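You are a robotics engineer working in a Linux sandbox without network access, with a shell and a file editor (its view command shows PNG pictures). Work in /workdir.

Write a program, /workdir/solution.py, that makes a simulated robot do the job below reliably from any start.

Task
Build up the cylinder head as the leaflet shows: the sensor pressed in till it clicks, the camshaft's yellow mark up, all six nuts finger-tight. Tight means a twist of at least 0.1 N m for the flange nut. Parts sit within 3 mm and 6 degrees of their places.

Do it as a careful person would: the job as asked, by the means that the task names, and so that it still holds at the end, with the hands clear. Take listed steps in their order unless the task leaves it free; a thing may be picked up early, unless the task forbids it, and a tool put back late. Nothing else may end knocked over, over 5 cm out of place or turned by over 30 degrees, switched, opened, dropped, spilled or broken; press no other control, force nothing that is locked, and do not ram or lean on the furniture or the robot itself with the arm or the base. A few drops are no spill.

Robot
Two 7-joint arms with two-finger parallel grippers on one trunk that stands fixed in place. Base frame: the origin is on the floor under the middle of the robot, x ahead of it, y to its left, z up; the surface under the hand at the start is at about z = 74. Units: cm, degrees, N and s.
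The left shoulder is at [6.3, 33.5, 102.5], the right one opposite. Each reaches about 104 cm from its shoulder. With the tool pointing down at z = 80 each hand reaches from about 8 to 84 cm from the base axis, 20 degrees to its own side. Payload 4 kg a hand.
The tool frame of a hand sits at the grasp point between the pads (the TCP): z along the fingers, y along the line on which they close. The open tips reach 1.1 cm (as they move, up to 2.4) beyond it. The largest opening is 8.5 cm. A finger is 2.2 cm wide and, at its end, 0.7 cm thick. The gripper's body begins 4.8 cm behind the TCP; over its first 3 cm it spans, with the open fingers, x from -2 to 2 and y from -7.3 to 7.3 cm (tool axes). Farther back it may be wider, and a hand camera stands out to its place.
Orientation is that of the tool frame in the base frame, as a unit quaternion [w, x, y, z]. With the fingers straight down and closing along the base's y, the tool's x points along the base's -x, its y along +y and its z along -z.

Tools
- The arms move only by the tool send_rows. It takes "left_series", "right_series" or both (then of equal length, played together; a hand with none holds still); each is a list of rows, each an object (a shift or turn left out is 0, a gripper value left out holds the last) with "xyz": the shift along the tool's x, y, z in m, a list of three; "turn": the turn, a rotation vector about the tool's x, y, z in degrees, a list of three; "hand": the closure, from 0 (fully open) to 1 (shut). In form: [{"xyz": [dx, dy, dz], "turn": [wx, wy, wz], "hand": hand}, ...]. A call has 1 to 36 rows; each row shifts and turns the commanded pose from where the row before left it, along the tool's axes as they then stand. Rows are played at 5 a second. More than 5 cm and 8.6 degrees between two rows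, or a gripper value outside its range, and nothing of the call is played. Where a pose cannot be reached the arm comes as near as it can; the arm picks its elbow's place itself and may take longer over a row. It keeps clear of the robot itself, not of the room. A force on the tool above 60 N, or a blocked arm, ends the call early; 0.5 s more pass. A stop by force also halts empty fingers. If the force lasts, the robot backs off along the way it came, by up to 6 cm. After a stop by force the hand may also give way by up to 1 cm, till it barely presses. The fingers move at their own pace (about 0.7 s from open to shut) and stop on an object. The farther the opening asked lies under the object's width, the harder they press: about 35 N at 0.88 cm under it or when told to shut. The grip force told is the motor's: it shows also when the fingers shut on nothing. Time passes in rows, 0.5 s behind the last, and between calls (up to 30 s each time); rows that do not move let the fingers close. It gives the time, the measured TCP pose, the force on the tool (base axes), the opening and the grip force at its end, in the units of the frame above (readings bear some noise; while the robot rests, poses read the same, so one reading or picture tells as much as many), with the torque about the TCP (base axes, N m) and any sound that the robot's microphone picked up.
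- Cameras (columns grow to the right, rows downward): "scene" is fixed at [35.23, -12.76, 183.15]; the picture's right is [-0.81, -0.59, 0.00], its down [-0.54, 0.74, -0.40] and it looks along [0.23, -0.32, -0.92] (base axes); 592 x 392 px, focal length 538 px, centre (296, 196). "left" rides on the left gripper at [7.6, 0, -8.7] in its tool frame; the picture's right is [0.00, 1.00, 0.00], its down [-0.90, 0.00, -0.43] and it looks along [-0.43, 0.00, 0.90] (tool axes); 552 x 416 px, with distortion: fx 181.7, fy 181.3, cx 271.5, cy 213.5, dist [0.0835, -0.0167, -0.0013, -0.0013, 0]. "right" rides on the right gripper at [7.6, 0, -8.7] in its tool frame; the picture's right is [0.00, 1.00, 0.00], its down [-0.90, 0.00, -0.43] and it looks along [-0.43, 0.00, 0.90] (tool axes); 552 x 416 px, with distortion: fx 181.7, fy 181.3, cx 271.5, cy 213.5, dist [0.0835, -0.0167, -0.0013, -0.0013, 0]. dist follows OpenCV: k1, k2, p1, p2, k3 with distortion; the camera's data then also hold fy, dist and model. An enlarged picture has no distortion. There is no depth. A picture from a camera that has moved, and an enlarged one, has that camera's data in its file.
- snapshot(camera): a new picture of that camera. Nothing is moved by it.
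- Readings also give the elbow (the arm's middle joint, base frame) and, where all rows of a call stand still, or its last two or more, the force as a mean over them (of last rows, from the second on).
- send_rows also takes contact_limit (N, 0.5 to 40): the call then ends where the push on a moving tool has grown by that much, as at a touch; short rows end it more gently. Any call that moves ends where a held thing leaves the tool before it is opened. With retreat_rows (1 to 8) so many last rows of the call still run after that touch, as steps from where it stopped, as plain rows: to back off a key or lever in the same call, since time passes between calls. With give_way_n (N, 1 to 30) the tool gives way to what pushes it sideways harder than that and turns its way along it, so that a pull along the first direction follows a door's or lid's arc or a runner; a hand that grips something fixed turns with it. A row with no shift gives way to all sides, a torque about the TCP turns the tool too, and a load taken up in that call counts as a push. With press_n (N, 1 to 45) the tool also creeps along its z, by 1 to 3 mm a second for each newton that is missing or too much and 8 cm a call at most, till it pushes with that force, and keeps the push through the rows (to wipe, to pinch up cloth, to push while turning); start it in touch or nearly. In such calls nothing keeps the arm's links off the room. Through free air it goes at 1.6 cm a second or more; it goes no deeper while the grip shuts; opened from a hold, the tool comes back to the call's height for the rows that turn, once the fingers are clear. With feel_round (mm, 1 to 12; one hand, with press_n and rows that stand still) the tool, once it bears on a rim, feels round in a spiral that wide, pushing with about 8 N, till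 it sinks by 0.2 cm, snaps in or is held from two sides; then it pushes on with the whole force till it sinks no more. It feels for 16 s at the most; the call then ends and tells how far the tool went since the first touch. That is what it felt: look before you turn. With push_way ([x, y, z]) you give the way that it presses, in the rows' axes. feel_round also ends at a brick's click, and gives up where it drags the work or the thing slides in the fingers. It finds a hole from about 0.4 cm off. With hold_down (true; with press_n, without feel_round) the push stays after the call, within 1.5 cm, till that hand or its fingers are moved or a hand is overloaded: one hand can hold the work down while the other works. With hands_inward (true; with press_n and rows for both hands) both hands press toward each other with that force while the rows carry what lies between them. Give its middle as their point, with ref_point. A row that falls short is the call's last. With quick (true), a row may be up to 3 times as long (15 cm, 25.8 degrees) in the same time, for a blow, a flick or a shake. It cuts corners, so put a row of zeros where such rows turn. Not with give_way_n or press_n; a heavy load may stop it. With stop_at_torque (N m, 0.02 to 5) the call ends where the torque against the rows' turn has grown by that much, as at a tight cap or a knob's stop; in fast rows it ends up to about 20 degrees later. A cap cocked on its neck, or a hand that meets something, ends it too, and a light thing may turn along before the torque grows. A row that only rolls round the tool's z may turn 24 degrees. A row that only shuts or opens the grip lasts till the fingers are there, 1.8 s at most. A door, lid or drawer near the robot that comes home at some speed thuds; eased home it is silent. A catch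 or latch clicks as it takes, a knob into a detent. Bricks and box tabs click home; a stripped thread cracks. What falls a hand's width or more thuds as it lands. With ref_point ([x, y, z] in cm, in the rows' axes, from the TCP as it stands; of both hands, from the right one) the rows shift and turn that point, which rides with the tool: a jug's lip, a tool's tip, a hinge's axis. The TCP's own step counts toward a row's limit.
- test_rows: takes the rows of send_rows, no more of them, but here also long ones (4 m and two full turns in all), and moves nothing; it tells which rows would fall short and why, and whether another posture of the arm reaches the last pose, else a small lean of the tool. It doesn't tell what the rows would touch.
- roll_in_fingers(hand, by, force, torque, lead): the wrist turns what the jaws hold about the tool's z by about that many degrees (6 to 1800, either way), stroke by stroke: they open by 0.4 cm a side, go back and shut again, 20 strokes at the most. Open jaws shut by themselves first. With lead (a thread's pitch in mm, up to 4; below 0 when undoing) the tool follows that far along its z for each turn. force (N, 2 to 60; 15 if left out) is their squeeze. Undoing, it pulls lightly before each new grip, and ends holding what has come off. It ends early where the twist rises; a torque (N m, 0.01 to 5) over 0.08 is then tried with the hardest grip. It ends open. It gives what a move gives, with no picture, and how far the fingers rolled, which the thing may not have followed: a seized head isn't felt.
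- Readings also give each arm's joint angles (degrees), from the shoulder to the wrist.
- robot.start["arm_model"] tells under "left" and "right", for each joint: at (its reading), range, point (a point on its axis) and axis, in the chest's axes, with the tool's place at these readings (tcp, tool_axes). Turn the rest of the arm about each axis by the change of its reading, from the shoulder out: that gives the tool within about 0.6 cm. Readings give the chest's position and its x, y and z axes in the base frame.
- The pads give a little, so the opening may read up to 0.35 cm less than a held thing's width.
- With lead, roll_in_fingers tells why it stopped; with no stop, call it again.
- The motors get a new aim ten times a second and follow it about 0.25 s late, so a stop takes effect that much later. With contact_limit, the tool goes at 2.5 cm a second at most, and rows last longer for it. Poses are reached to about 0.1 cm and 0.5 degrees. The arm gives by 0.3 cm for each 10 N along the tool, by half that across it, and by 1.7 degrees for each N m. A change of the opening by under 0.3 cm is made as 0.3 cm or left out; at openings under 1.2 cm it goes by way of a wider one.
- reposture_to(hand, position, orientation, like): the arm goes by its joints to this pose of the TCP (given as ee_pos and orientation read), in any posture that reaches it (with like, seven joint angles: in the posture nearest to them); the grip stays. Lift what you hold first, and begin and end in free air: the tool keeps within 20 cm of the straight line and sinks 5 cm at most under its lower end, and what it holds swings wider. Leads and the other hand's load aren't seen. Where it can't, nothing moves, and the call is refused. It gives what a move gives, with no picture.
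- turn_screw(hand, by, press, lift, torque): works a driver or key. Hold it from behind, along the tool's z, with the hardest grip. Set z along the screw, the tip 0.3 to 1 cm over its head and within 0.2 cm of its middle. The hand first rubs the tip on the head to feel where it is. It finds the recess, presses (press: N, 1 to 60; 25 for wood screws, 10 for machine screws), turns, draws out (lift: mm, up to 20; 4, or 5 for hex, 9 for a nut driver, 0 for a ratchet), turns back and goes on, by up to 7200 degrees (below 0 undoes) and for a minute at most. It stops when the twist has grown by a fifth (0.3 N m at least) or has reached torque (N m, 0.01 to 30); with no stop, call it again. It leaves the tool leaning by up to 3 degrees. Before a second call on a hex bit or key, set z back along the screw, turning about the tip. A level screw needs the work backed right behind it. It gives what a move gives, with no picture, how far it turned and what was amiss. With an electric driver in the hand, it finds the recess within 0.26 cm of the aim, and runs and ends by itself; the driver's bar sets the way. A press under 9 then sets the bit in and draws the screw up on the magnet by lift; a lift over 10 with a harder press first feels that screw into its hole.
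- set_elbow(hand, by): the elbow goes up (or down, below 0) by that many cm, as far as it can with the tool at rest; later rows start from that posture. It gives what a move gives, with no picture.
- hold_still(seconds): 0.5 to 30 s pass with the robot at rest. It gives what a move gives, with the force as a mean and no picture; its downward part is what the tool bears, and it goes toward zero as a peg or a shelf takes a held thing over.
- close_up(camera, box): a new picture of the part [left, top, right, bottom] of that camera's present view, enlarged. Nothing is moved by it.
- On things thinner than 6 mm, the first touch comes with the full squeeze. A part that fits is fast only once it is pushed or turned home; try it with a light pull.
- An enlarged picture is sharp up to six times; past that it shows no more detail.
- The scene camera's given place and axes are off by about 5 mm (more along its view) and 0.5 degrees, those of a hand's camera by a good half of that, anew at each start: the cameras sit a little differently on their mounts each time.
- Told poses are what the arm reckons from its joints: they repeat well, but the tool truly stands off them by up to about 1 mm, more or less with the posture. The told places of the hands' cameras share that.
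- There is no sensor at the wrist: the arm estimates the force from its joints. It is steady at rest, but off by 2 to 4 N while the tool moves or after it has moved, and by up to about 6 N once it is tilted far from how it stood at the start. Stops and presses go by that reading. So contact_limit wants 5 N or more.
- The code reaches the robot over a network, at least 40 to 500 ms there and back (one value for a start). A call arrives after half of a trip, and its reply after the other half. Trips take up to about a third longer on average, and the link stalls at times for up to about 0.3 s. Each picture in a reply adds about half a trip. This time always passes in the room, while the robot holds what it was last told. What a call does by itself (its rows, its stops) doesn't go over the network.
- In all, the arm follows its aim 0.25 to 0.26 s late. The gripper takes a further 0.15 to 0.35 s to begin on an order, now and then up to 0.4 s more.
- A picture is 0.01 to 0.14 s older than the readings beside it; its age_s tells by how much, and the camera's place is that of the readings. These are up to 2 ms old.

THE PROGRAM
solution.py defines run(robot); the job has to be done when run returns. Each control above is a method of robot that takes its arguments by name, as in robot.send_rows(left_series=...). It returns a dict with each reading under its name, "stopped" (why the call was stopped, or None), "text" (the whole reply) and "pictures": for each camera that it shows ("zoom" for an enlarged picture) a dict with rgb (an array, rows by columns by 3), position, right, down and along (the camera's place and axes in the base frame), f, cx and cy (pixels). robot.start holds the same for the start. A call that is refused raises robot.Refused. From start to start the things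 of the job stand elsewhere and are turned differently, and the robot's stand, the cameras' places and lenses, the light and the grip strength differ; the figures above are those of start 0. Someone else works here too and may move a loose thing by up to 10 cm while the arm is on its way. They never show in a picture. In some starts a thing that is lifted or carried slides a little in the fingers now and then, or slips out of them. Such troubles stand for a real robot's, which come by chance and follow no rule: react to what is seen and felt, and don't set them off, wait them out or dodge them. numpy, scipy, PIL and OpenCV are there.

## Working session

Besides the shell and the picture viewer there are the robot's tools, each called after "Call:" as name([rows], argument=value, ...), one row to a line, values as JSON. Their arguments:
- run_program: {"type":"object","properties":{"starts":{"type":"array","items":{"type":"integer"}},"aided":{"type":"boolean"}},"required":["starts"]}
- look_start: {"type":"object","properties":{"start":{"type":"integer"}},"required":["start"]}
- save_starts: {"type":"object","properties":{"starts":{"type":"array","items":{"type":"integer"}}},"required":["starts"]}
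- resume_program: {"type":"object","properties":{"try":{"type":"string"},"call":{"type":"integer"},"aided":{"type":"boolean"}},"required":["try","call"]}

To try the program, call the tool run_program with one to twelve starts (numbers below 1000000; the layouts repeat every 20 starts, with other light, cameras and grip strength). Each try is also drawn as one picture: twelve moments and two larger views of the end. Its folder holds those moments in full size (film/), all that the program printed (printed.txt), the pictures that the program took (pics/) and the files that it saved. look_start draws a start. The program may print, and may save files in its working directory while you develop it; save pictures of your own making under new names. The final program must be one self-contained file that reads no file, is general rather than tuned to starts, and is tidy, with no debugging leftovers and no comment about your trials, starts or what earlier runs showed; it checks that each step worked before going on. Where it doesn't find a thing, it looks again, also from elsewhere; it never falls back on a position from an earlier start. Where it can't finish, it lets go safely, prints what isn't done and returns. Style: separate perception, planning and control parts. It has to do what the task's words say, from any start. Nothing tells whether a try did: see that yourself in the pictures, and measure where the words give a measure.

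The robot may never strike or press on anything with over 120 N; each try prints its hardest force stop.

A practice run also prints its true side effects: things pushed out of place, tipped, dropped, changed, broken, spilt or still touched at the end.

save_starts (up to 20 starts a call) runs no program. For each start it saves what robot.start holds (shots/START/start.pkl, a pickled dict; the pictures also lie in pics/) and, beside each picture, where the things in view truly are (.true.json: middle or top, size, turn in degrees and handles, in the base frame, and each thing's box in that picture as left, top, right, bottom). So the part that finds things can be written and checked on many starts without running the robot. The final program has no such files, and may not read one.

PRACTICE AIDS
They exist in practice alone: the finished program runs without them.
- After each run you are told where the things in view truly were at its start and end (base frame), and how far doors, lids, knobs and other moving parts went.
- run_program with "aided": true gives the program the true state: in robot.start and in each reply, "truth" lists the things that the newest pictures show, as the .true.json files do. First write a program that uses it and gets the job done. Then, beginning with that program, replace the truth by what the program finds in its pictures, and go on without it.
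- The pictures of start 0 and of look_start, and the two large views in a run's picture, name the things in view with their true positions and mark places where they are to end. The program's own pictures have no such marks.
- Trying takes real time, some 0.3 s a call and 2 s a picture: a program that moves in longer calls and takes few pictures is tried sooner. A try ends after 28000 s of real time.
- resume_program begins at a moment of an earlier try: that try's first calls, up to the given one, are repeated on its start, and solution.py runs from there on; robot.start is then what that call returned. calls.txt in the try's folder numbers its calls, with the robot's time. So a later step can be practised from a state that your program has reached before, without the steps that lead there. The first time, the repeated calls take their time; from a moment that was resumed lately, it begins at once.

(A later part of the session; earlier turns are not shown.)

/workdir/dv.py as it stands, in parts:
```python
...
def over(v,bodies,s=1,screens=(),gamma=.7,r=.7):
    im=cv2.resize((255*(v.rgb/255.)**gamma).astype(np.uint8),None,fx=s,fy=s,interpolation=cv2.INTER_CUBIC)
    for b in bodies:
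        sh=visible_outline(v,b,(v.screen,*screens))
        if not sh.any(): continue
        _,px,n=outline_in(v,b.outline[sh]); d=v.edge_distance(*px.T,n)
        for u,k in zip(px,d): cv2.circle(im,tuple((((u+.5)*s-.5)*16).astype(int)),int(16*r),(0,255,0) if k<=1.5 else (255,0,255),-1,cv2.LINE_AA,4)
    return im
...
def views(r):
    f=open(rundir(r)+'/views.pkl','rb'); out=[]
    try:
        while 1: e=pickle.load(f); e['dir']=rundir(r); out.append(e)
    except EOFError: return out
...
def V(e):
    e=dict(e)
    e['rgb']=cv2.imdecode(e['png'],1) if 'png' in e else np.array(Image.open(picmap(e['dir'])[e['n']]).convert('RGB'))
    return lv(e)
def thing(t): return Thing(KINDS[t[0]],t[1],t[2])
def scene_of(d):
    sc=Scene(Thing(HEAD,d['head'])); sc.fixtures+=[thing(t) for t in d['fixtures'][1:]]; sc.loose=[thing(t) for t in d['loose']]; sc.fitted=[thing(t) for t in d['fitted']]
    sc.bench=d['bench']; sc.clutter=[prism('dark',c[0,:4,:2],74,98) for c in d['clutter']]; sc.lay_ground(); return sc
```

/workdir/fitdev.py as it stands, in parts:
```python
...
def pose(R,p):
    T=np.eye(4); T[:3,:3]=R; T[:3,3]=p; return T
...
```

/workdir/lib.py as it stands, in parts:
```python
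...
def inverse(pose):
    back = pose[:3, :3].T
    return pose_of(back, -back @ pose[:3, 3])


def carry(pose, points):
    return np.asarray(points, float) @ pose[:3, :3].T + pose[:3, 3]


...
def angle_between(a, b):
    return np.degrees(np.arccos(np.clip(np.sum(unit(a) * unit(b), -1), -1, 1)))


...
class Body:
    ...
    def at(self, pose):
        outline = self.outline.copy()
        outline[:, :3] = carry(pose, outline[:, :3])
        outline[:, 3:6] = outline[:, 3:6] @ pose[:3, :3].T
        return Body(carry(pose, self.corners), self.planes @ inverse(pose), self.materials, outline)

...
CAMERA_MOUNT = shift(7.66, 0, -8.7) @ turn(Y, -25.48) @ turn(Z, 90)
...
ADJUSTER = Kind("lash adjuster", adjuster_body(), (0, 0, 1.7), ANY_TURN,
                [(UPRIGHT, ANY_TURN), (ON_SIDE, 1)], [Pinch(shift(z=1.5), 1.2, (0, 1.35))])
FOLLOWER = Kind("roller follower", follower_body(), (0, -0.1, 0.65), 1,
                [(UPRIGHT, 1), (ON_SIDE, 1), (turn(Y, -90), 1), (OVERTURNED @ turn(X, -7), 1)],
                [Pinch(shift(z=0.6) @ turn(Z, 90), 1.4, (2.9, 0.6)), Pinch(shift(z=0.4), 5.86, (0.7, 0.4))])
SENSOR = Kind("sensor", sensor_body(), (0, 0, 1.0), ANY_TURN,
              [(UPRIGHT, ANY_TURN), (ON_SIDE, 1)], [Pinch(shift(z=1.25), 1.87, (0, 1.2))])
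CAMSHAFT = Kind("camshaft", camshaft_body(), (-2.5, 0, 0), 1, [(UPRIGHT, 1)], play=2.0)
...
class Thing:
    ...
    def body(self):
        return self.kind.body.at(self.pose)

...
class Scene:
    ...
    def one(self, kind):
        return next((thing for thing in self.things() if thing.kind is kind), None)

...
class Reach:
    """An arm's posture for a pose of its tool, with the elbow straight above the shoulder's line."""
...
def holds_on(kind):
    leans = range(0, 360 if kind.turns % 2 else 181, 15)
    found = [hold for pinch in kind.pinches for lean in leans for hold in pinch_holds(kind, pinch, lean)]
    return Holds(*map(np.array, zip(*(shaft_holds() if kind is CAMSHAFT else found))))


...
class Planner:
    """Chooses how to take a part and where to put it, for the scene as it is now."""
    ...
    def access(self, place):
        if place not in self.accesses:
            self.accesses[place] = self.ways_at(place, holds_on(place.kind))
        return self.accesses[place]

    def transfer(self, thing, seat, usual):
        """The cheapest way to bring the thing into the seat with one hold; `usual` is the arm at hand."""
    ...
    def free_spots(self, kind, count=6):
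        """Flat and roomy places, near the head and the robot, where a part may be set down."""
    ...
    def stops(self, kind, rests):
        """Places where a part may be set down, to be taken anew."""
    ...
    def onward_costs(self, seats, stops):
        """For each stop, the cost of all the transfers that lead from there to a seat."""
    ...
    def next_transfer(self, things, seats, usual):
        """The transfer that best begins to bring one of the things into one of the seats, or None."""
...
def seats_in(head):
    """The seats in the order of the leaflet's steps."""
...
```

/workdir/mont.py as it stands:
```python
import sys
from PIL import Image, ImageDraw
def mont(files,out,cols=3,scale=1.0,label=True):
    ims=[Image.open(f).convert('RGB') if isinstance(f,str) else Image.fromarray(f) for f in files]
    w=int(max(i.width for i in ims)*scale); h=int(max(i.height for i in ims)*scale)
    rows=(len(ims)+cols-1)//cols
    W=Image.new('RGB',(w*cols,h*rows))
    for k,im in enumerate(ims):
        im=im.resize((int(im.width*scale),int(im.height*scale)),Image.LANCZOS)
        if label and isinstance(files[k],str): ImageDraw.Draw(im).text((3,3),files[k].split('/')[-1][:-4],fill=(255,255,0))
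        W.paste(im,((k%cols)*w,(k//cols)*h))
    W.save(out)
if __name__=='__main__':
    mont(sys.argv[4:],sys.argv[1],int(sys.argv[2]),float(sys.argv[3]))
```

View /workdir/v/a.png

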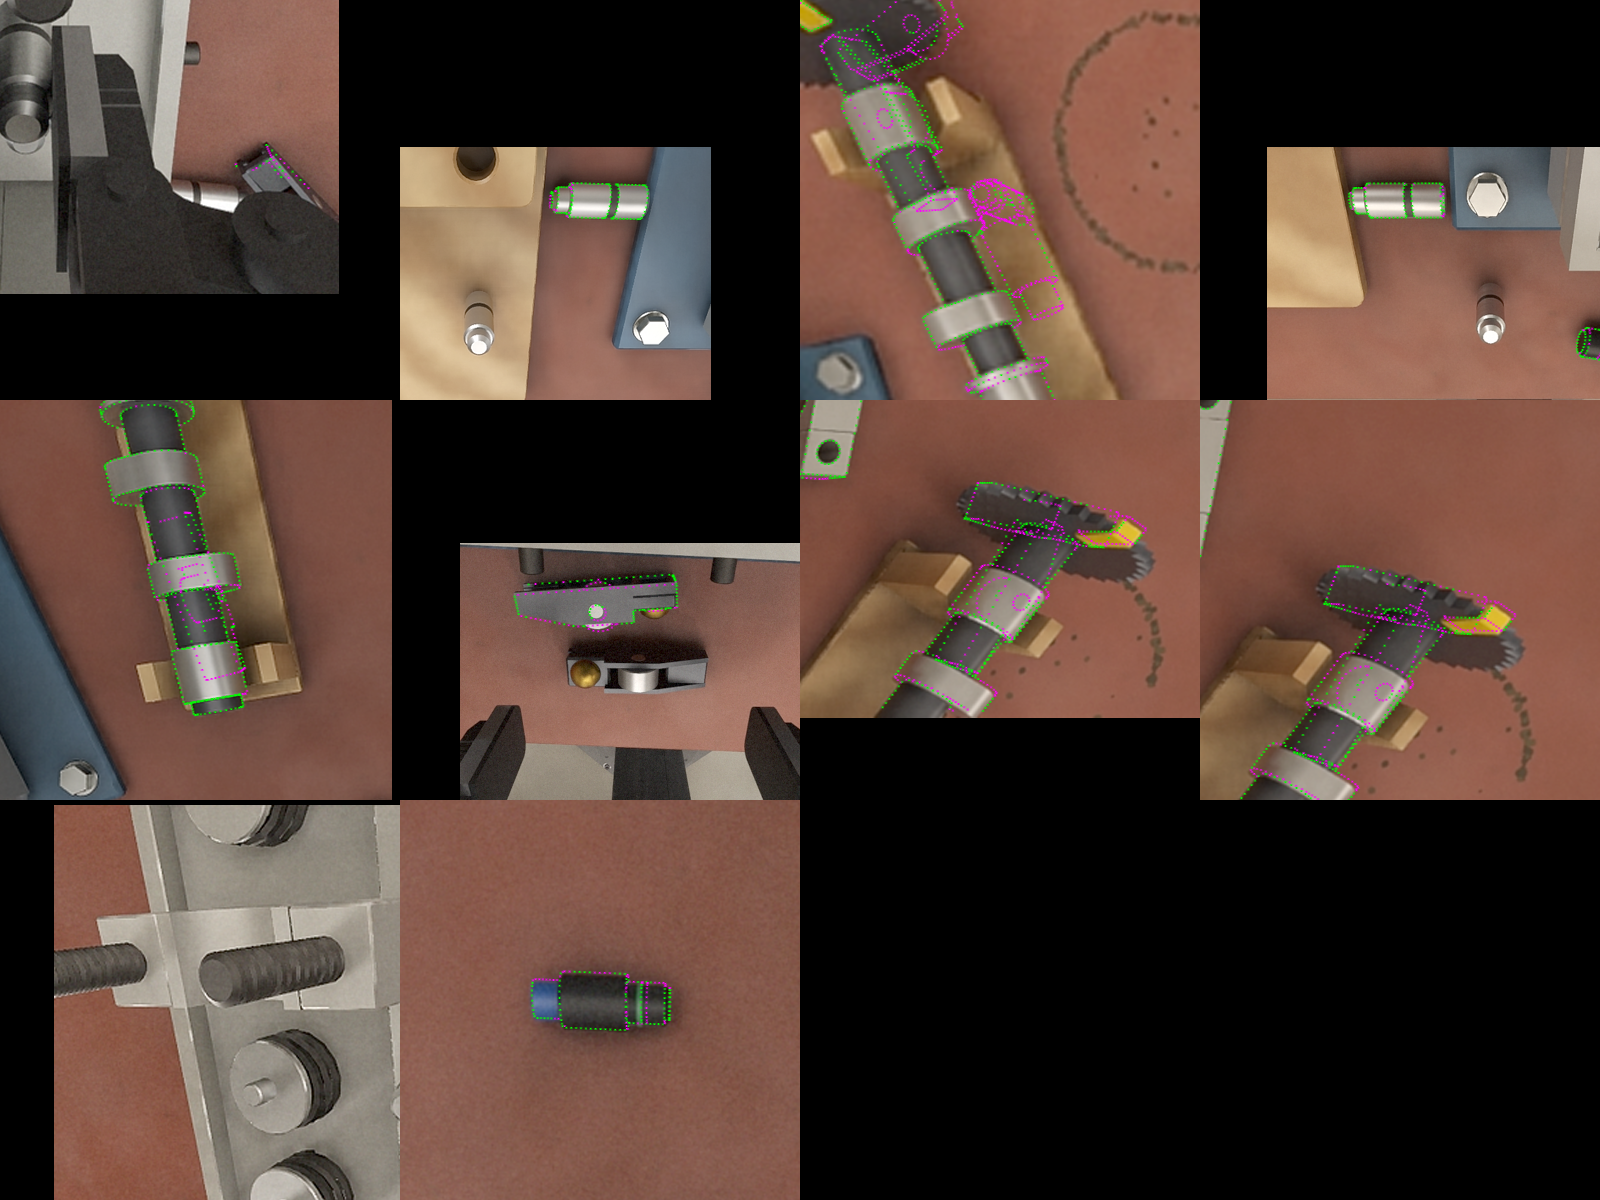

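```bash
cd /workdir; export OMP_NUM_THREADS=1; cat > a9.py <<'E'
from dv import *
np.set_printoptions(suppress=True,precision=2,linewidth=200)
def load(s,run='019'):
    L=views(f'{run}_start{s}'); sc=scene_of(L[-1]['scene']); st=pickle.load(open(f'runs/{run}_start{s}/start.pkl','rb'))
    return sc,{a:Reach(st,a) for a in('left','right')}
if __name__=='__main__':
  for s,k in ((1,ADJUSTER),(2,ADJUSTER),(19,ADJUSTER),(13,FOLLOWER),(15,FOLLOWER),(14,SENSOR)):
    sc,R=load(s); P=Planner(sc,R,[]); h=holds_on(k)
    seats=[x for st in seats_in(sc.head.pose) for x in st if x.kind is k and all(np.linalg.norm(f.pose[:3,3]-x.pose[:3,3])>1 for f in sc.fitted)]
    for t in sc.loose:
        if t.kind is k and t.support>.5:
            print(s,carry(inverse(sc.head.pose),t.middle),'base',t.middle)
            for side,(c,tools) in P.access(t).items():
                f=np.isfinite(c); print('  ',side,f.sum(),f.any() and (c.min().round(2),sorted(set(np.round(angle_between(tools[f,:3,2],-Z)).astype(int).tolist()))))
            st=P.stops(k,k.rests); print('   spots',[carry(inverse(sc.head.pose),p).round(0).tolist() for p in P.free_spots(k)])
            oc=P.onward_costs(seats,st); print('   onward finite',np.isfinite(oc).sum(),len(oc),'to stop',sum(np.isfinite(P.transfer(t,x,'left').cost) for x in st))
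            o=P.next_transfer([t],seats,'left'); print('   ',o and o.cost)
E
python3 a9.py; grep -E "TROUBLE|TAKE|looked" runs/019_start2/log.txt | head -20 | cut -c1-250
```

```text
1 [-16.37  -8.92   0.59] base [57.17 12.9  74.59]
   left 0 False
   right 0 False
   spots [[0.0, -12.0, 0.0], [-25.0, -6.0, 1.0], [13.0, -12.0, 0.0], [-49.0, 0.0, 0.0], [48.0, -8.0, 0.0], [-50.0, -10.0, 0.0]]
   onward finite 6 78 to stop 0
    None
2 [-17.74  -0.49   0.58] base [65.44 24.24 74.58]
   left 0 False
   right 0 False
   spots [[21.0, -10.0, 0.0], [41.0, -10.0, 0.0], [-44.0, -0.0, 0.0], [-44.0, -10.0, 0.0], [-25.0, -6.0, 1.0], [49.0, 1.0, 0.0]]
   onward finite 6 78 to stop 0
    None
19 [-17.94  -6.07   0.59] base [59.83  9.4  74.59]
   left 0 False
   right 0 False
   spots [[32.0, -0.0, 0.0], [0.0, -12.0, 0.0], [-44.0, 2.0, 0.0], [44.0, -3.0, 0.0], [-25.0, -6.0, 1.0], [-15.0, -12.0, 0.0]]
   onward finite 6 78 to stop 0
    None
13 [-6.16 -8.89  0.8 ] base [57.04  7.7  74.8 ]
   left 38 (np.float64(0.2), [0, 15, 30])
   right 38 (np.float64(0.2), [0, 15, 30])
   spots [[32.0, -10.0, 0.0], [-45.0, 0.0, 0.0], [-49.0, -9.0, 0.0], [55.0, -1.0, 0.0], [-57.0, -4.0, 0.0], [1.0, -12.0, 0.0]]
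   onward finite 72 288 to stop 68
    None
15 [-2.4  10.68  0.65] base [76.63  3.89 74.65]
   left 0 False
   right 0 False
   spots [[-43.0, 0.0, 0.0], [-47.0, -9.0, 0.0], [40.0, -3.0, 0.0], [54.0, -3.0, 0.0], [-54.0, -2.0, 0.0], [-34.0, 8.0, 0.0]]
   onward finite 72 288 to stop 0
    None
14 [-45.06   6.56   0.93] base [ 87.77 -21.94  74.93]
   left 0 False
   right 0 False
   spots [[-0.0, 14.0, 0.0], [10.0, 14.0, 0.0], [-10.0, 14.0, 0.0], [31.0, 8.0, 0.0], [36.0, 17.0, 0.0], [40.0, -6.0, 0.0]]
   onward finite 78 78 to stop 0
    None
[  26   53.4]   looked adjuster[-17.51, -11.81, 1.6] up[-0.0, 0.0, 1.0] s0.75 => ['adjuster[-17.45, -11.8, 1.6] up[-0.0, 0.0, 1.0] s0.77']
[  26   53.4] TAKE r adjuster[-17.45, -11.8, 1.6] up[-0.0, 0.0, 1.0] s0.77 cost 1.96 w 1.2 lean 15 15 hold [-0.39, -0.0, 4.46] -> [-7.0, -2.2, 5.6]
[  44   94.8]   looked adjuster[-22.42, -4.69, 2.45] up[-0.0, 0.0, 1.0] s0.66 => ['adjuster[-22.39, -4.7, 2.47] up[-0.0, -0.0, 1.0] s0.88']
[  44   94.8] TAKE l adjuster[-22.39, -4.7, 2.47] up[-0.0, -0.0, 1.0] s0.88 cost 1.79 w 1.2 lean 0 0 hold [-0.0, 0.0, 4.4] -> [7.0, -2.2, 5.71]
[  60  122.7]   looked adjuster[-33.32, -3.28, 2.47] up[0.0, 0.0, 1.0] s0.60 => ['adjuster[-33.3, -3.37, 2.41] up[-0.0, 0.0, 1.0] s0.85']
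[  60  122.7] TAKE l adjuster[-33.3, -3.37, 2.41] up[-0.0, 0.0, 1.0] s0.85 cost 1.79 w 1.2 lean 0 0 hold [-0.0, 0.0, 4.4] -> [3.5, -2.2, 5.71]
[  75  155.4] TROUBLE choose there is no way to take the lash adjuster
[  87  175.2] TROUBLE choose there is no way to take the lash adjuster
[  98  193.0] TROUBLE choose there is no way to take the lash adjuster
[ 110  211.2] TROUBLE choose there is no way to take the lash adjuster
[ 121  228.8] TROUBLE choose there is no way to take the lash adjuster
[ 132  246.3] TROUBLE choose there is no way to take the lash adjuster
[ 144  263.9] TROUBLE choose there is no way to take the lash adjuster
[ 155  281.4] TROUBLE choose there is no way to take the lash adjuster
[ 166  298.9] TROUBLE choose there is no way to take the lash adjuster
[ 177  316.8] TROUBLE choose there is no way to take the lash adjuster
[ 188  334.6] TROUBLE choose there is no way to take the lash adjuster
[ 199  352.7] TROUBLE choose there is no way to take the lash adjuster
[ 210  370.5] TROUBLE choose there is no way to take the lash adjuster
[ 221  388.6] TROUBLE choose there is no way to take the lash adjuster
```

```bash
cd /workdir; sed -n 1,32p runs/019_start5/log.txt | cut -c1-220; echo; grep -n -B14 -A12 "TROUBLE put" runs/019_start13/log.txt | cut -c1-220
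```

```text
[   7   19.5]   head s 0.0 0 [0.0, 0.0, -0.0, 0.0, 0.0, 0.0]
[   7   19.5]   head s 0.0 0 [0.0, 0.0, 0.0, 0.0, 0.0, 0.0]
[  13   22.6]   swept [0, 2] 
[  20   36.6]   swept [-34, 2] 
[  27   49.8]   swept [36, 2] 
[  27   49.8] SURVEY [57.47, 44.96, 74.0] -45.25 {'head': 1, 'leaflet': 1, 'tray': 1, 'block': 1, 'rest': 1, 'sensor': 1, 'follower': 3, 'adjuster': 3, 'camshaft': 1, 'cap': 5, 'nut': 7} clutter [] cal [True, True] cpu 1
[  29   65.5]   looked adjuster[-44.1, -3.5, 1.6] up[0.0, 0.0, 1.0] s0.82 => ['adjuster[-43.36, -3.38, 1.62] up[0.0, 0.0, 1.0] s0.87']
[  29   65.5] TAKE l adjuster[-43.36, -3.38, 1.62] up[0.0, 0.0, 1.0] s0.87 cost 1.78 w 1.2 lean 0 0 hold [0.0, 0.0, 4.4] -> [7.0, -2.2, 5.71]
[  31   69.8]   lying [0.04, -0.23, 0.0, 0.0, -0.0, 0.1] s 0.67 145
[  35   78.6]   held w 1.18 F [0.6, -1.4, -0.6] M [0.34, 0.01, 0.11]
[  37   83.4]   inhand SLID s 0.84 [0.48, -0.0, -0.98, 0.56, -0.5, 0.01] true-fit [0.2, 0.04, 0.91] tilt 0
[  39   89.5]   inhand  s 0.89 [0.01, -0.0, -0.0, 0.15, 0.06, 0.0] true-fit [0.17, -0.07, 0.94] tilt 0
[  39   89.5]   head s 0.0 0 [0.0, -0.0, 0.0, 0.0, 0.0, -0.0]
[  40   92.1]    . send_rows l 4 {'contact_limit': 6.0} [-43.86, -1.18, 4.36] F [1.7, -1.6, 0.5] w 1.18 stopped in row 4 (left hand): the force on the tool changed  
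[  41   93.8]    . send_rows l 6 {'contact_limit': 6.0} [-43.87, -1.17, 4.36] F [1.4, -1.3, 1.2] w 1.18 stopped in row 3 (left hand): the force on the tool changed  
[  41   93.8]   lower False [-0.04, 0.07, 1.0]
[  44   97.1]   inhand  s 0.9 [-0.0, -0.0, -0.0, 0.29, -0.25, -0.02] true-fit [0.17, 0.02, 0.9] tilt 1
[  44   97.1]   head s 0.0 0 [0.0, -0.0, 0.0, 0.0, 0.0, -0.0]
[  45   99.7]    . send_rows l 4 {'contact_limit': 6.0} [-43.82, -1.24, 4.37] F [1.8, -3.0, -0.3] w 1.18 stopped in row 3 (left hand): the force on the tool changed  
[  46  101.4]    . send_rows l 7 {'contact_limit': 6.0} [-43.83, -1.22, 4.37] F [1.6, -2.6, -0.3] w 1.18 stopped in row 3 (left hand): the force on the tool changed  
[  46  101.4]   lower False [0.02, 0.01, 1.01]
[  49  104.7]   inhand  s 0.9 [-0.01, 0.0, -0.0, -0.01, -0.19, -0.02] true-fit [0.21, 0.03, 0.98] tilt 1
[  49  104.7]   head s 0.0 0 [0.0, -0.0, 0.0, 0.0, 0.0, -0.0]
[  50  107.2]    . send_rows l 4 {'contact_limit': 6.0} [-43.85, -1.22, 4.37] F [0.2, 0.1, 0.7] w 1.18 stopped in row 3 (left hand): the force on the tool changed  
[  51  109.0]    . send_rows l 7 {'contact_limit': 6.0} [-43.83, -1.22, 4.37] F [0.5, -0.4, 1.0] w 1.18 stopped in row 3 (left hand): the force on the tool changed  
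[  51  109.0]   lower False [0.03, 0.0, 1.01]
[  52  110.4] TROUBLE put the lash adjuster does not go into its place
[  54  113.8]   backed off [-43.79, -1.23, 9.89] load True
[  56  116.1]   inhand  s 0.86 [-0.0, 0.0, -0.0, -0.03, -0.17, -0.02] true-fit [0.25, 0.0, 0.9] tilt 1
[  56  116.1]   head s 0.0 0 [0.0, -0.0, 0.0, 0.0, 0.0, -0.0]
[  57  118.7]    . send_rows l 4 {'contact_limit': 6.0} [-43.85, -1.22, 4.34] F [0.0, -0.6, -0.7] w 1.18 stopped in row 4 (left hand): the force on the tool changed  
[  58  120.5]    . send_rows l 6 {'contact_limit': 6.0} [-43.84, -1.21, 4.34] F [0.2, -0.5, -0.7] w 1.18 stopped in row 3 (left hand): the force on the tool changed  

83-[ 144  254.9]   head s 0.0 0 [-0.0, 0.0, 0.0, 0.0, 0.0, 0.0]
84-[ 145  256.4]    . send_rows r 4 {'contact_limit': 6.0} [2.34, -13.0, 4.03] F [-0.4, -0.3, 0.7] w 1.39 stopped in row 3 (right hand): the force on the tool changed 
85-[ 146  257.6]    . send_rows r 7 {'contact_limit': 6.0} [2.31, -13.0, 4.03] F [-1.0, 0.4, 0.2] w 1.39 stopped in row 3 (right hand): the force on the tool changed 
86-[ 146  257.6]   lower False [-0.02, 0.05, 1.09]
87-[ 149  260.2]   inhand  s 0.79 [0.0, -0.0, -0.0, -0.03, 0.04, 0.03] true-fit [0.07, 0.09, 0.07] tilt 1
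88-[ 149  260.2]   head s 0.7 23 [-0.0, 0.05, 0.0, 0.0, -0.0, 0.02]
89-[ 150  261.7]    . send_rows r 4 {'contact_limit': 6.0} [2.27, -12.96, 4.01] F [-1.0, 0.5, -0.9] w 1.39 stopped in row 3 (right hand): the force on the tool changed 
90-[ 151  263.1]    . send_rows r 7 {'contact_limit': 6.0} [2.3, -12.96, 4.02] F [-1.3, 1.9, -1.3] w 1.39 stopped in row 4 (right hand): the force on the tool changed 
91-[ 151  263.1]   lower False [-0.06, 0.1, 1.1]
92-[ 154  265.7]   inhand  s 0.82 [0.0, 0.0, 0.0, -0.21, -0.04, -0.08] true-fit [-0.04, 0.05, 0.08] tilt 1
93-[ 154  265.7]   head s 0.48 23 [0.0, -0.03, -0.0, -0.0, -0.0, 0.02]
94-[ 155  267.2]    . send_rows r 4 {'contact_limit': 6.0} [2.3, -12.99, 4.0] F [-1.2, 0.0, 0.1] w 1.39 stopped in row 3 (right hand): the force on the tool changed 
95-[ 156  268.6]    . send_rows r 7 {'contact_limit': 6.0} [2.27, -12.97, 4.0] F [-0.8, 1.0, -0.8] w 1.39 stopped in row 4 (right hand): the force on the tool changed 
96-[ 156  268.6]   lower False [-0.08, 0.09, 1.07]
97:[ 157  269.6] TROUBLE put the roller follower does not go into its place
98-[ 159  272.1]   backed off [2.38, -13.02, 9.49] load True
99-[ 161  277.0]   inhand  s 0.77 [-0.0, 0.0, 0.0, 0.04, -0.1, -0.13] true-fit [0.11, -0.01, 0.03] tilt 1
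100-[ 161  277.0]   head s 0.0 0 [0.0, 0.0, 0.0, 0.0, 0.0, 0.0]
101-[ 163  280.0]   lower True [-0.0, 0.09, 0.03]
102-[ 165  282.4]   PUT follower stop [54.75, -1.29, 0.0]
103-[ 168  287.1]   swept [2.34, -12.98] ['follower[-6.13, -8.89, 0.7] up[1.0, -0.0, -0.0] s0.89']
104-[ 170  290.2]   head s 0.87 871 [0.01, 0.0, -0.0, -0.03, 0.01, 0.03]
105-[ 170  290.2]   seated s 0.84 [0.05, -0.03, -0.0, -0.01, 0.06, 0.07]
106-[ 172  292.9]   head s 0.8 1048 [0.02, 0.0, -0.0, -0.02, 0.02, -0.01]
107-[ 172  292.9]   seated s 0.76 [-0.0, 0.0, -0.05, -0.26, 0.18, 0.15]
108-[ 174  298.6]   looked follower[54.8, -1.2, 0.65] up[-0.0, 0.0, 1.0] s1.00 => ['follower[54.76, -1.19, 0.65] up[-0.0, -0.0, 1.0] s0.81']
109-[ 174  298.6] TAKE r follower[54.76, -1.19, 0.65] up[-0.0, -0.0, 1.0] s0.81 cost 1.65 w 5.9 lean 0 0 hold [0.5, -0.0, 2.14] -> [3.5, 0.0, 8.2]
```

```bash
cd /workdir; awk '/TAKE . camshaft/{f=1} f{print; n++} n>62{exit}' runs/019_start8/log.txt | cut -c1-240
```

```text
[ 268  522.1] TAKE r camshaft[21.25, 2.93, 4.02] up[0.0, -0.0, 1.0] s0.63 cost 1.5 w 1.9 lean 0 0 hold [-5.25, -0.0, 1.24] -> [0.0, -0.0, 11.3]
[ 270  526.2]   lying [-0.07, -0.04, 0.0, 0.0, 0.01, -0.02] s 0.93 391
[ 273  532.8] TROUBLE take the fingers did not close on the camshaft
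[ 276  537.5]   backed off [21.05, 5.6, 9.23] load False
[ 279  539.8]   swept [20.99, 5.64] ['camshaft[21.41, 2.98, 4.09] up[0.0, 0.01, 1.0] s0.72']
[ 281  544.2]   head s 0.83 757 [-0.08, -0.01, 0.0, -0.01, -0.01, -0.06]
[ 281  544.2]   seated s 0.86 [0.03, -0.0, -0.04, -0.14, -0.09, 0.06]
[ 283  547.0]   head s 0.8 850 [-0.07, -0.02, 0.0, -0.01, -0.02, -0.07]
[ 283  547.0]   seated s 0.84 [-0.01, 0.0, -0.03, 0.02, 0.09, -0.04]
[ 285  549.9]   head s 0.84 848 [-0.1, -0.03, 0.01, -0.01, -0.01, 0.04]
[ 285  549.9]   seated s 0.84 [-0.0, -0.01, 0.04, -0.2, 0.03, 0.08]
[ 287  552.5]   head s 0.78 753 [-0.1, 0.01, 0.01, -0.01, -0.0, -0.02]
[ 287  552.5]   seated s 0.84 [0.02, 0.01, 0.03, -0.34, 0.06, 0.51]
[ 289  555.9]   looked camshaft[21.41, 2.98, 4.09] up[0.0, 0.01, 1.0] s0.72 => ['camshaft[21.41, 2.98, 4.09] up[0.0, 0.01, 1.0] s0.72']
[ 289  555.9] TAKE r camshaft[21.41, 2.98, 4.09] up[0.0, 0.01, 1.0] s0.72 cost 2.5 w 1.9 lean 1 0 hold [-5.25, -0.0, 1.24] -> [-0.0, 0.0, 11.3]
[ 291  559.6]   lying [-0.1, -0.0, 0.0, 0.0, 0.01, 0.07] s 0.93 393
[ 295  567.2]   held w 1.87 F [-0.6, -0.9, -6.4] M [-0.06, -0.37, 0.13]
[ 297  572.4]   inhand  s 0.83 [0.04, 0.01, 0.04, 0.54, 0.61, 0.03] true-fit [-0.03, -0.09, 0.09] tilt 1
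[ 297  572.4]   head s 0.84 350 [-0.06, 0.11, 0.01, 0.0, -0.0, 0.09]
[ 299  579.8]    . send_rows r 19 {'contact_limit': 6.0} [-5.34, 0.03, 12.56] F [-1.5, -0.6, -4.6] w 1.87 stopped in row 19 (right hand): the force on the tool change 
[ 299  579.8]   lower True [-0.04, -0.04, -0.03]
[ 301  582.8]   PUT camshaft seat [0.0, 0.0, 11.3]
[ 303  585.4]   head s 0.82 1328 [0.02, 0.09, 0.01, 0.01, 0.0, 0.09]
[ 303  585.4]   seated s 0.77 [0.02, 0.01, -0.02, 0.54, -0.2, 0.01]
[ 305  591.7]   looked cap[48.44, 2.57, 1.0] up[-0.0, -0.0, 1.0] s0.91 => ['cap[48.39, 2.63, 1.0] up[-0.0, -0.0, 1.0] s0.93']
[ 305  591.7] TAKE r cap[48.39, 2.63, 1.0] up[-0.0, -0.0, 1.0] s0.93 cost 1.16 w 1.8 lean 0 0 hold [0.0, -0.0, 3.64] -> [10.5, 0.0, 11.46]
[ 307  595.8]   lying [0.02, -0.01, -0.0, -0.0, -0.0, -0.07] s 0.93 138
[ 311  603.3]   held w 1.8 F [0.0, 0.8, -1.2] M [-0.21, -0.03, -0.05]
[ 313  606.8]   inhand  s 0.9 [0.03, 0.0, -0.0, 0.24, -0.32, 0.09] true-fit [-0.03, -0.04, -0.05] tilt 0
[ 313  606.8]   head s 0.62 150 [-0.02, -0.0, 0.01, -0.0, -0.0, 0.12]
[ 315  612.5]   lower True [-0.03, 0.0, -0.02]
[ 317  615.9]   PUT cap seat [10.5, 0.0, 11.3]
[ 319  619.3]   head s 0.82 354 [-0.04, -0.02, 0.01, -0.0, -0.01, -0.06]
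[ 319  619.3]   seated s 0.87 [0.02, -0.0, 0.06, 0.25, 0.53, 0.26]
[ 321  624.4]   looked cap[33.01, 13.61, 1.01] up[-0.0, -0.0, 1.0] s0.92 => ['cap[32.91, 13.6, 1.0] up[0.0, 0.0, 1.0] s0.96']
[ 321  624.4] TAKE r cap[32.91, 13.6, 1.0] up[0.0, 0.0, 1.0] s0.96 cost 1.18 w 6.6 lean 0 0 hold [0.0, 0.0, 1.9] -> [-10.5, -0.0, 11.3]
[ 323  627.5]   lying [-0.01, 0.03, -0.0, 0.0, -0.01, -0.06] s 0.95 163
[ 327  635.5]   held w 6.6 F [0.3, -0.8, -1.3] M [-0.04, -0.03, 0.01]
[ 329  641.5]   inhand  s 0.91 [0.01, 0.01, 0.01, -0.18, -0.5, -0.2] true-fit [-0.02, -0.09, 0.05] tilt 0
[ 329  641.5]   head s 0.83 518 [-0.02, 0.07, 0.01, 0.01, -0.0, 0.02]
[ 331  647.4]   lower True [-0.08, 0.01, -0.0]
[ 333  651.2]   PUT cap seat [-10.5, -0.0, 11.3]
[ 335  653.6]   head s 0.71 515 [-0.03, 0.11, -0.01, 0.01, -0.0, -0.01]
[ 335  653.6]   seated s 0.82 [-0.01, 0.02, 0.05, 0.03, -0.64, 0.08]
[ 337  659.9]   looked cap[10.93, 13.73, 1.0] up[-0.0, -0.0, 1.0] s0.95 => ['cap[10.84, 13.76, 1.01] up[0.0, 0.0, 1.0] s0.93']
[ 337  659.9] TAKE r cap[10.84, 13.76, 1.01] up[0.0, 0.0, 1.0] s0.93 cost 1.17 w 6.6 lean 0 0 hold [0.0, 0.0, 1.9] -> [-0.0, -0.0, 11.3]
[ 339  663.1]   lying [-0.04, -0.0, 0.0, -0.0, -0.01, -0.11] s 0.93 163
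[ 343  670.9]   held w 6.6 F [-1.6, 0.1, -1.8] M [-0.13, -0.18, 0.03]
[ 345  675.8]   inhand  s 0.86 [0.02, 0.0, 0.01, -0.17, -0.48, 0.07] true-fit [0.01, -0.12, 0.0] tilt 0
[ 345  675.8]   head s 0.85 341 [-0.07, 0.08, -0.0, 0.0, -0.0, 0.06]
[ 347  681.7]    . send_rows r 14 {'contact_limit': 6.0} [-0.1, 0.04, 13.24] F [-2.3, -1.7, 0.2] w 6.6 stopped in row 14 (right hand): the force on the tool change 
[ 347  681.7]   lower True [-0.05, -0.03, 0.04]
[ 349  684.8]   PUT cap seat [0.0, 0.0, 11.3]
[ 351  687.2]   head s 0.83 572 [-0.02, 0.07, 0.01, 0.01, -0.01, 0.04]
[ 351  687.2]   seated s 0.77 [0.02, -0.02, -0.01, -0.18, -0.58, -0.14]
[ 353  690.3]   head s 0.82 480 [0.01, 0.07, 0.02, 0.01, -0.0, 0.01]
[ 353  690.3]   seated s 0.84 [-0.03, 0.01, 0.01, -0.14, -0.63, 0.01]
[ 355  693.7]   head s 0.83 361 [-0.03, 0.04, 0.0, 0.0, -0.0, -0.07]
[ 355  693.7]   seated s 0.82 [0.03, -0.0, 0.07, 0.12, 0.76, 0.24]
[ 357  697.6]   looked nut[3.07, 12.27, 0.5] up[-0.0, 0.0, 1.0] s0.86 => ['nut[3.06, 12.24, 0.5] up[-0.0, 0.0, 1.0] s0.88']
[ 357  697.6] TAKE r nut[3.06, 12.24, 0.5] up[-0.0, 0.0, 1.0] s0.88 cost 1.01 w 1.3 lean 0 0 hold [-0.0, -0.0, 2.8] -> [0.0, 2.4, 13.8]
[ 359  701.7]   lying [0.0, 0.04, -0.0, -0.0, 0.0, -0.12] s 0.91 160
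[ 363  709.0]   held w 1.29 F [-1.3, -1.9, -0.9] M [0.11, -0.3, 0.04]
```

```bash
cd /workdir; awk '/^\[ 38[0-9]/{f=1} f{print; n++} n>22{exit}' runs/019_start8/log.txt | cut -c1-240; grep -E "^ *(27[0-4]|38[6-9]) " runs/019_start8/calls.txt | cut -c1-250; export OMP_NUM_THREADS=1; cat > a10.py <<'E'
from dv import *
np.set_printoptions(suppress=True,precision=2,linewidth=200)
I=[]
L=views('019_start5'); 
for e in L[:12]: print(e['n'],e['tag'][:3],e['side'],round(e['f']),(inverse(CAMERA_MOUNT)@e['mount'])[:3,3])
for n in (7,37):
    e=[e for e in L if e['n']==n][0]; sc=scene_of(e['scene']); v=V(e)
    I.append(over(v,[sc.head.body] if n==7 else [thing(e['load']).body.at(e['pose'])],1.3,r=.5))
e=[e for e in views('019_start8') if e['n']==270][0]; sc=scene_of(e['scene']); I.append(over(V(e),[sc.one(CAMSHAFT).body],1.3,r=.5))
e=[e for e in views('019_start13') if e['n']==144][0]; sc=scene_of(e['scene']); I.append(over(V(e),[t.body for t in sc.loose],1.3,r=.5))
mont(I,'v/a.png',2,1)
E
python3 a10.py
```

```text
[ 380  907.2]   head s 0.83 579 [-0.14, -0.05, 0.01, -0.01, -0.0, -0.03]
[ 380  907.2]   seated s 0.88 [-0.02, 0.02, -0.05, 1.82, -1.16, -0.45]
[ 382  912.1]   looked nut[41.73, 14.57, 0.51] up[-0.0, -0.0, 1.0] s0.89 => ['nut[41.73, 14.56, 0.5] up[-0.0, 0.0, 1.0] s0.89']
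[ 382  912.1] TAKE r nut[41.73, 14.56, 0.5] up[-0.0, 0.0, 1.0] s0.89 cost 1.01 w 1.3 lean 0 0 hold [-0.0, 0.0, 2.8] -> [-0.0, -2.4, 13.8]
[ 384  916.2]   lying [-0.01, 0.02, -0.0, -0.0, 0.0, -0.67] s 0.87 160
[ 388  923.6]   held w 1.29 F [-1.0, 0.1, -0.9] M [-0.12, -0.29, 0.04]
[ 389  925.8]    . send_rows r 15  [25.71, 8.26, 13.65] F [-0.5, -0.4, -1.9] w 0.0 stopped in row 6 (right hand): the held thing left the tool; 
[ 389  925.8] TROUBLE travel stopped in row 6 (right hand): the held thing left the tool; the commanded pose is now the measured one
[ 392  930.3]   backed off [25.77, 8.24, 17.7] load False
[ 396  933.4]   swept [25.71, 8.26] ['nut[32.28, 10.61, 0.5] up[0.0, 0.0, 1.0] s0.89']
[ 398  938.6]   looked nut[32.28, 10.61, 0.5] up[0.0, 0.0, 1.0] s0.89 => ['nut[32.2, 10.59, 0.5] up[-0.0, -0.0, 1.0] s0.90']
[ 398  938.6] TAKE r nut[32.2, 10.59, 0.5] up[-0.0, -0.0, 1.0] s0.90 cost 1.01 w 1.3 lean 0 0 hold [0.0, 0.0, 2.8] -> [0.0, -2.4, 13.8]
[ 400  942.3]   lying [-0.02, 0.04, -0.0, -0.0, 0.0, 0.04] s 0.84 160
[ 404  949.8]   held w 1.29 F [-1.6, -0.8, -1.1] M [0.04, -0.23, -0.03]
[ 406  953.3]   inhand  s 0.91 [0.05, 0.0, 0.0, -0.01, -0.02, -0.11] 
[ 406  953.3]   head s 0.85 177 [-0.05, -0.0, 0.01, 0.0, -0.01, -0.02]
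[ 408  957.6]   lower True [-0.08, 0.05, 0.04]
[ 410  960.9]   PUT nut seat [0.0, -2.4, 13.8]
[ 412  964.3]   head s 0.84 483 [-0.0, 0.02, 0.01, -0.0, -0.0, -0.0]
[ 412  964.3]   seated s 0.8 [-0.03, -0.03, -0.01, 0.14, 0.92, 1.26]
[ 416 1034.6]    . roll_in_f r 0 {'hand': 'right', 'by': 900, 'lead': 1.25, 'torque': 0.2} [-0.14, -2.37, 16.23] F [0.0, 0.7, -0.3] w 2.11  {'fingers rolled': 900.0, 'strokes': 6}
[ 417 1105.3]    . roll_in_f r 0 {'hand': 'right', 'by': 900, 'lead': 1.25, 'torque': 0.2} [-0.13, -2.39, 15.93] F [-0.3, -0.2, 0.4] w 2.11  {'fingers rolled': 900.0, 'strokes': 6}
[ 418 1144.1]    . roll_in_f r 0 {'hand': 'right', 'by': 900, 'lead': 1.25, 'torque': 0.2} [-0.14, -2.35, 15.75] F [-0.3, 0.0, -1.8] w 2.11 the twist at the wrist rose to the torque asked for {'fingers rolled': 352.0, 'strokes': 4}
270 526.5 s close_up
271 529.0 s send_rows
272 530.6 s send_rows
273 532.8 s send_rows
274 534.4 s send_rows
386 920.6 s send_rows
387 922.2 s send_rows
388 923.6 s send_rows
389 925.8 s send_rows
7 ['survey', 'run', 'main'] left 459 [ 0.03  0.23 -0.3 ]
9 ['sweep', 'survey', 'run'] left 274 [ 0.03  0.23 -0.3 ]
10 ['sweep', 'survey', 'run'] left 532 [ 0.03  0.23 -0.3 ]
11 ['sweep', 'survey', 'run'] left 672 [ 0.03  0.23 -0.3 ]
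12 ['sweep', 'survey', 'run'] left 597 [ 0.03  0.23 -0.3 ]
13 ['sweep', 'survey', 'run'] left 580 [ 0.03  0.23 -0.3 ]
15 ['sweep', 'survey', 'run'] left 275 [ 0.03  0.23 -0.3 ]
16 ['sweep', 'survey', 'run'] left 567 [ 0.03  0.23 -0.3 ]
17 ['sweep', 'survey', 'run'] left 628 [ 0.03  0.23 -0.3 ]
18 ['sweep', 'survey', 'run'] left 570 [ 0.03  0.23 -0.3 ]
19 ['sweep', 'survey', 'run'] left 535 [ 0.03  0.23 -0.3 ]
20 ['sweep', 'survey', 'run'] left 507 [ 0.03  0.23 -0.3 ]
```

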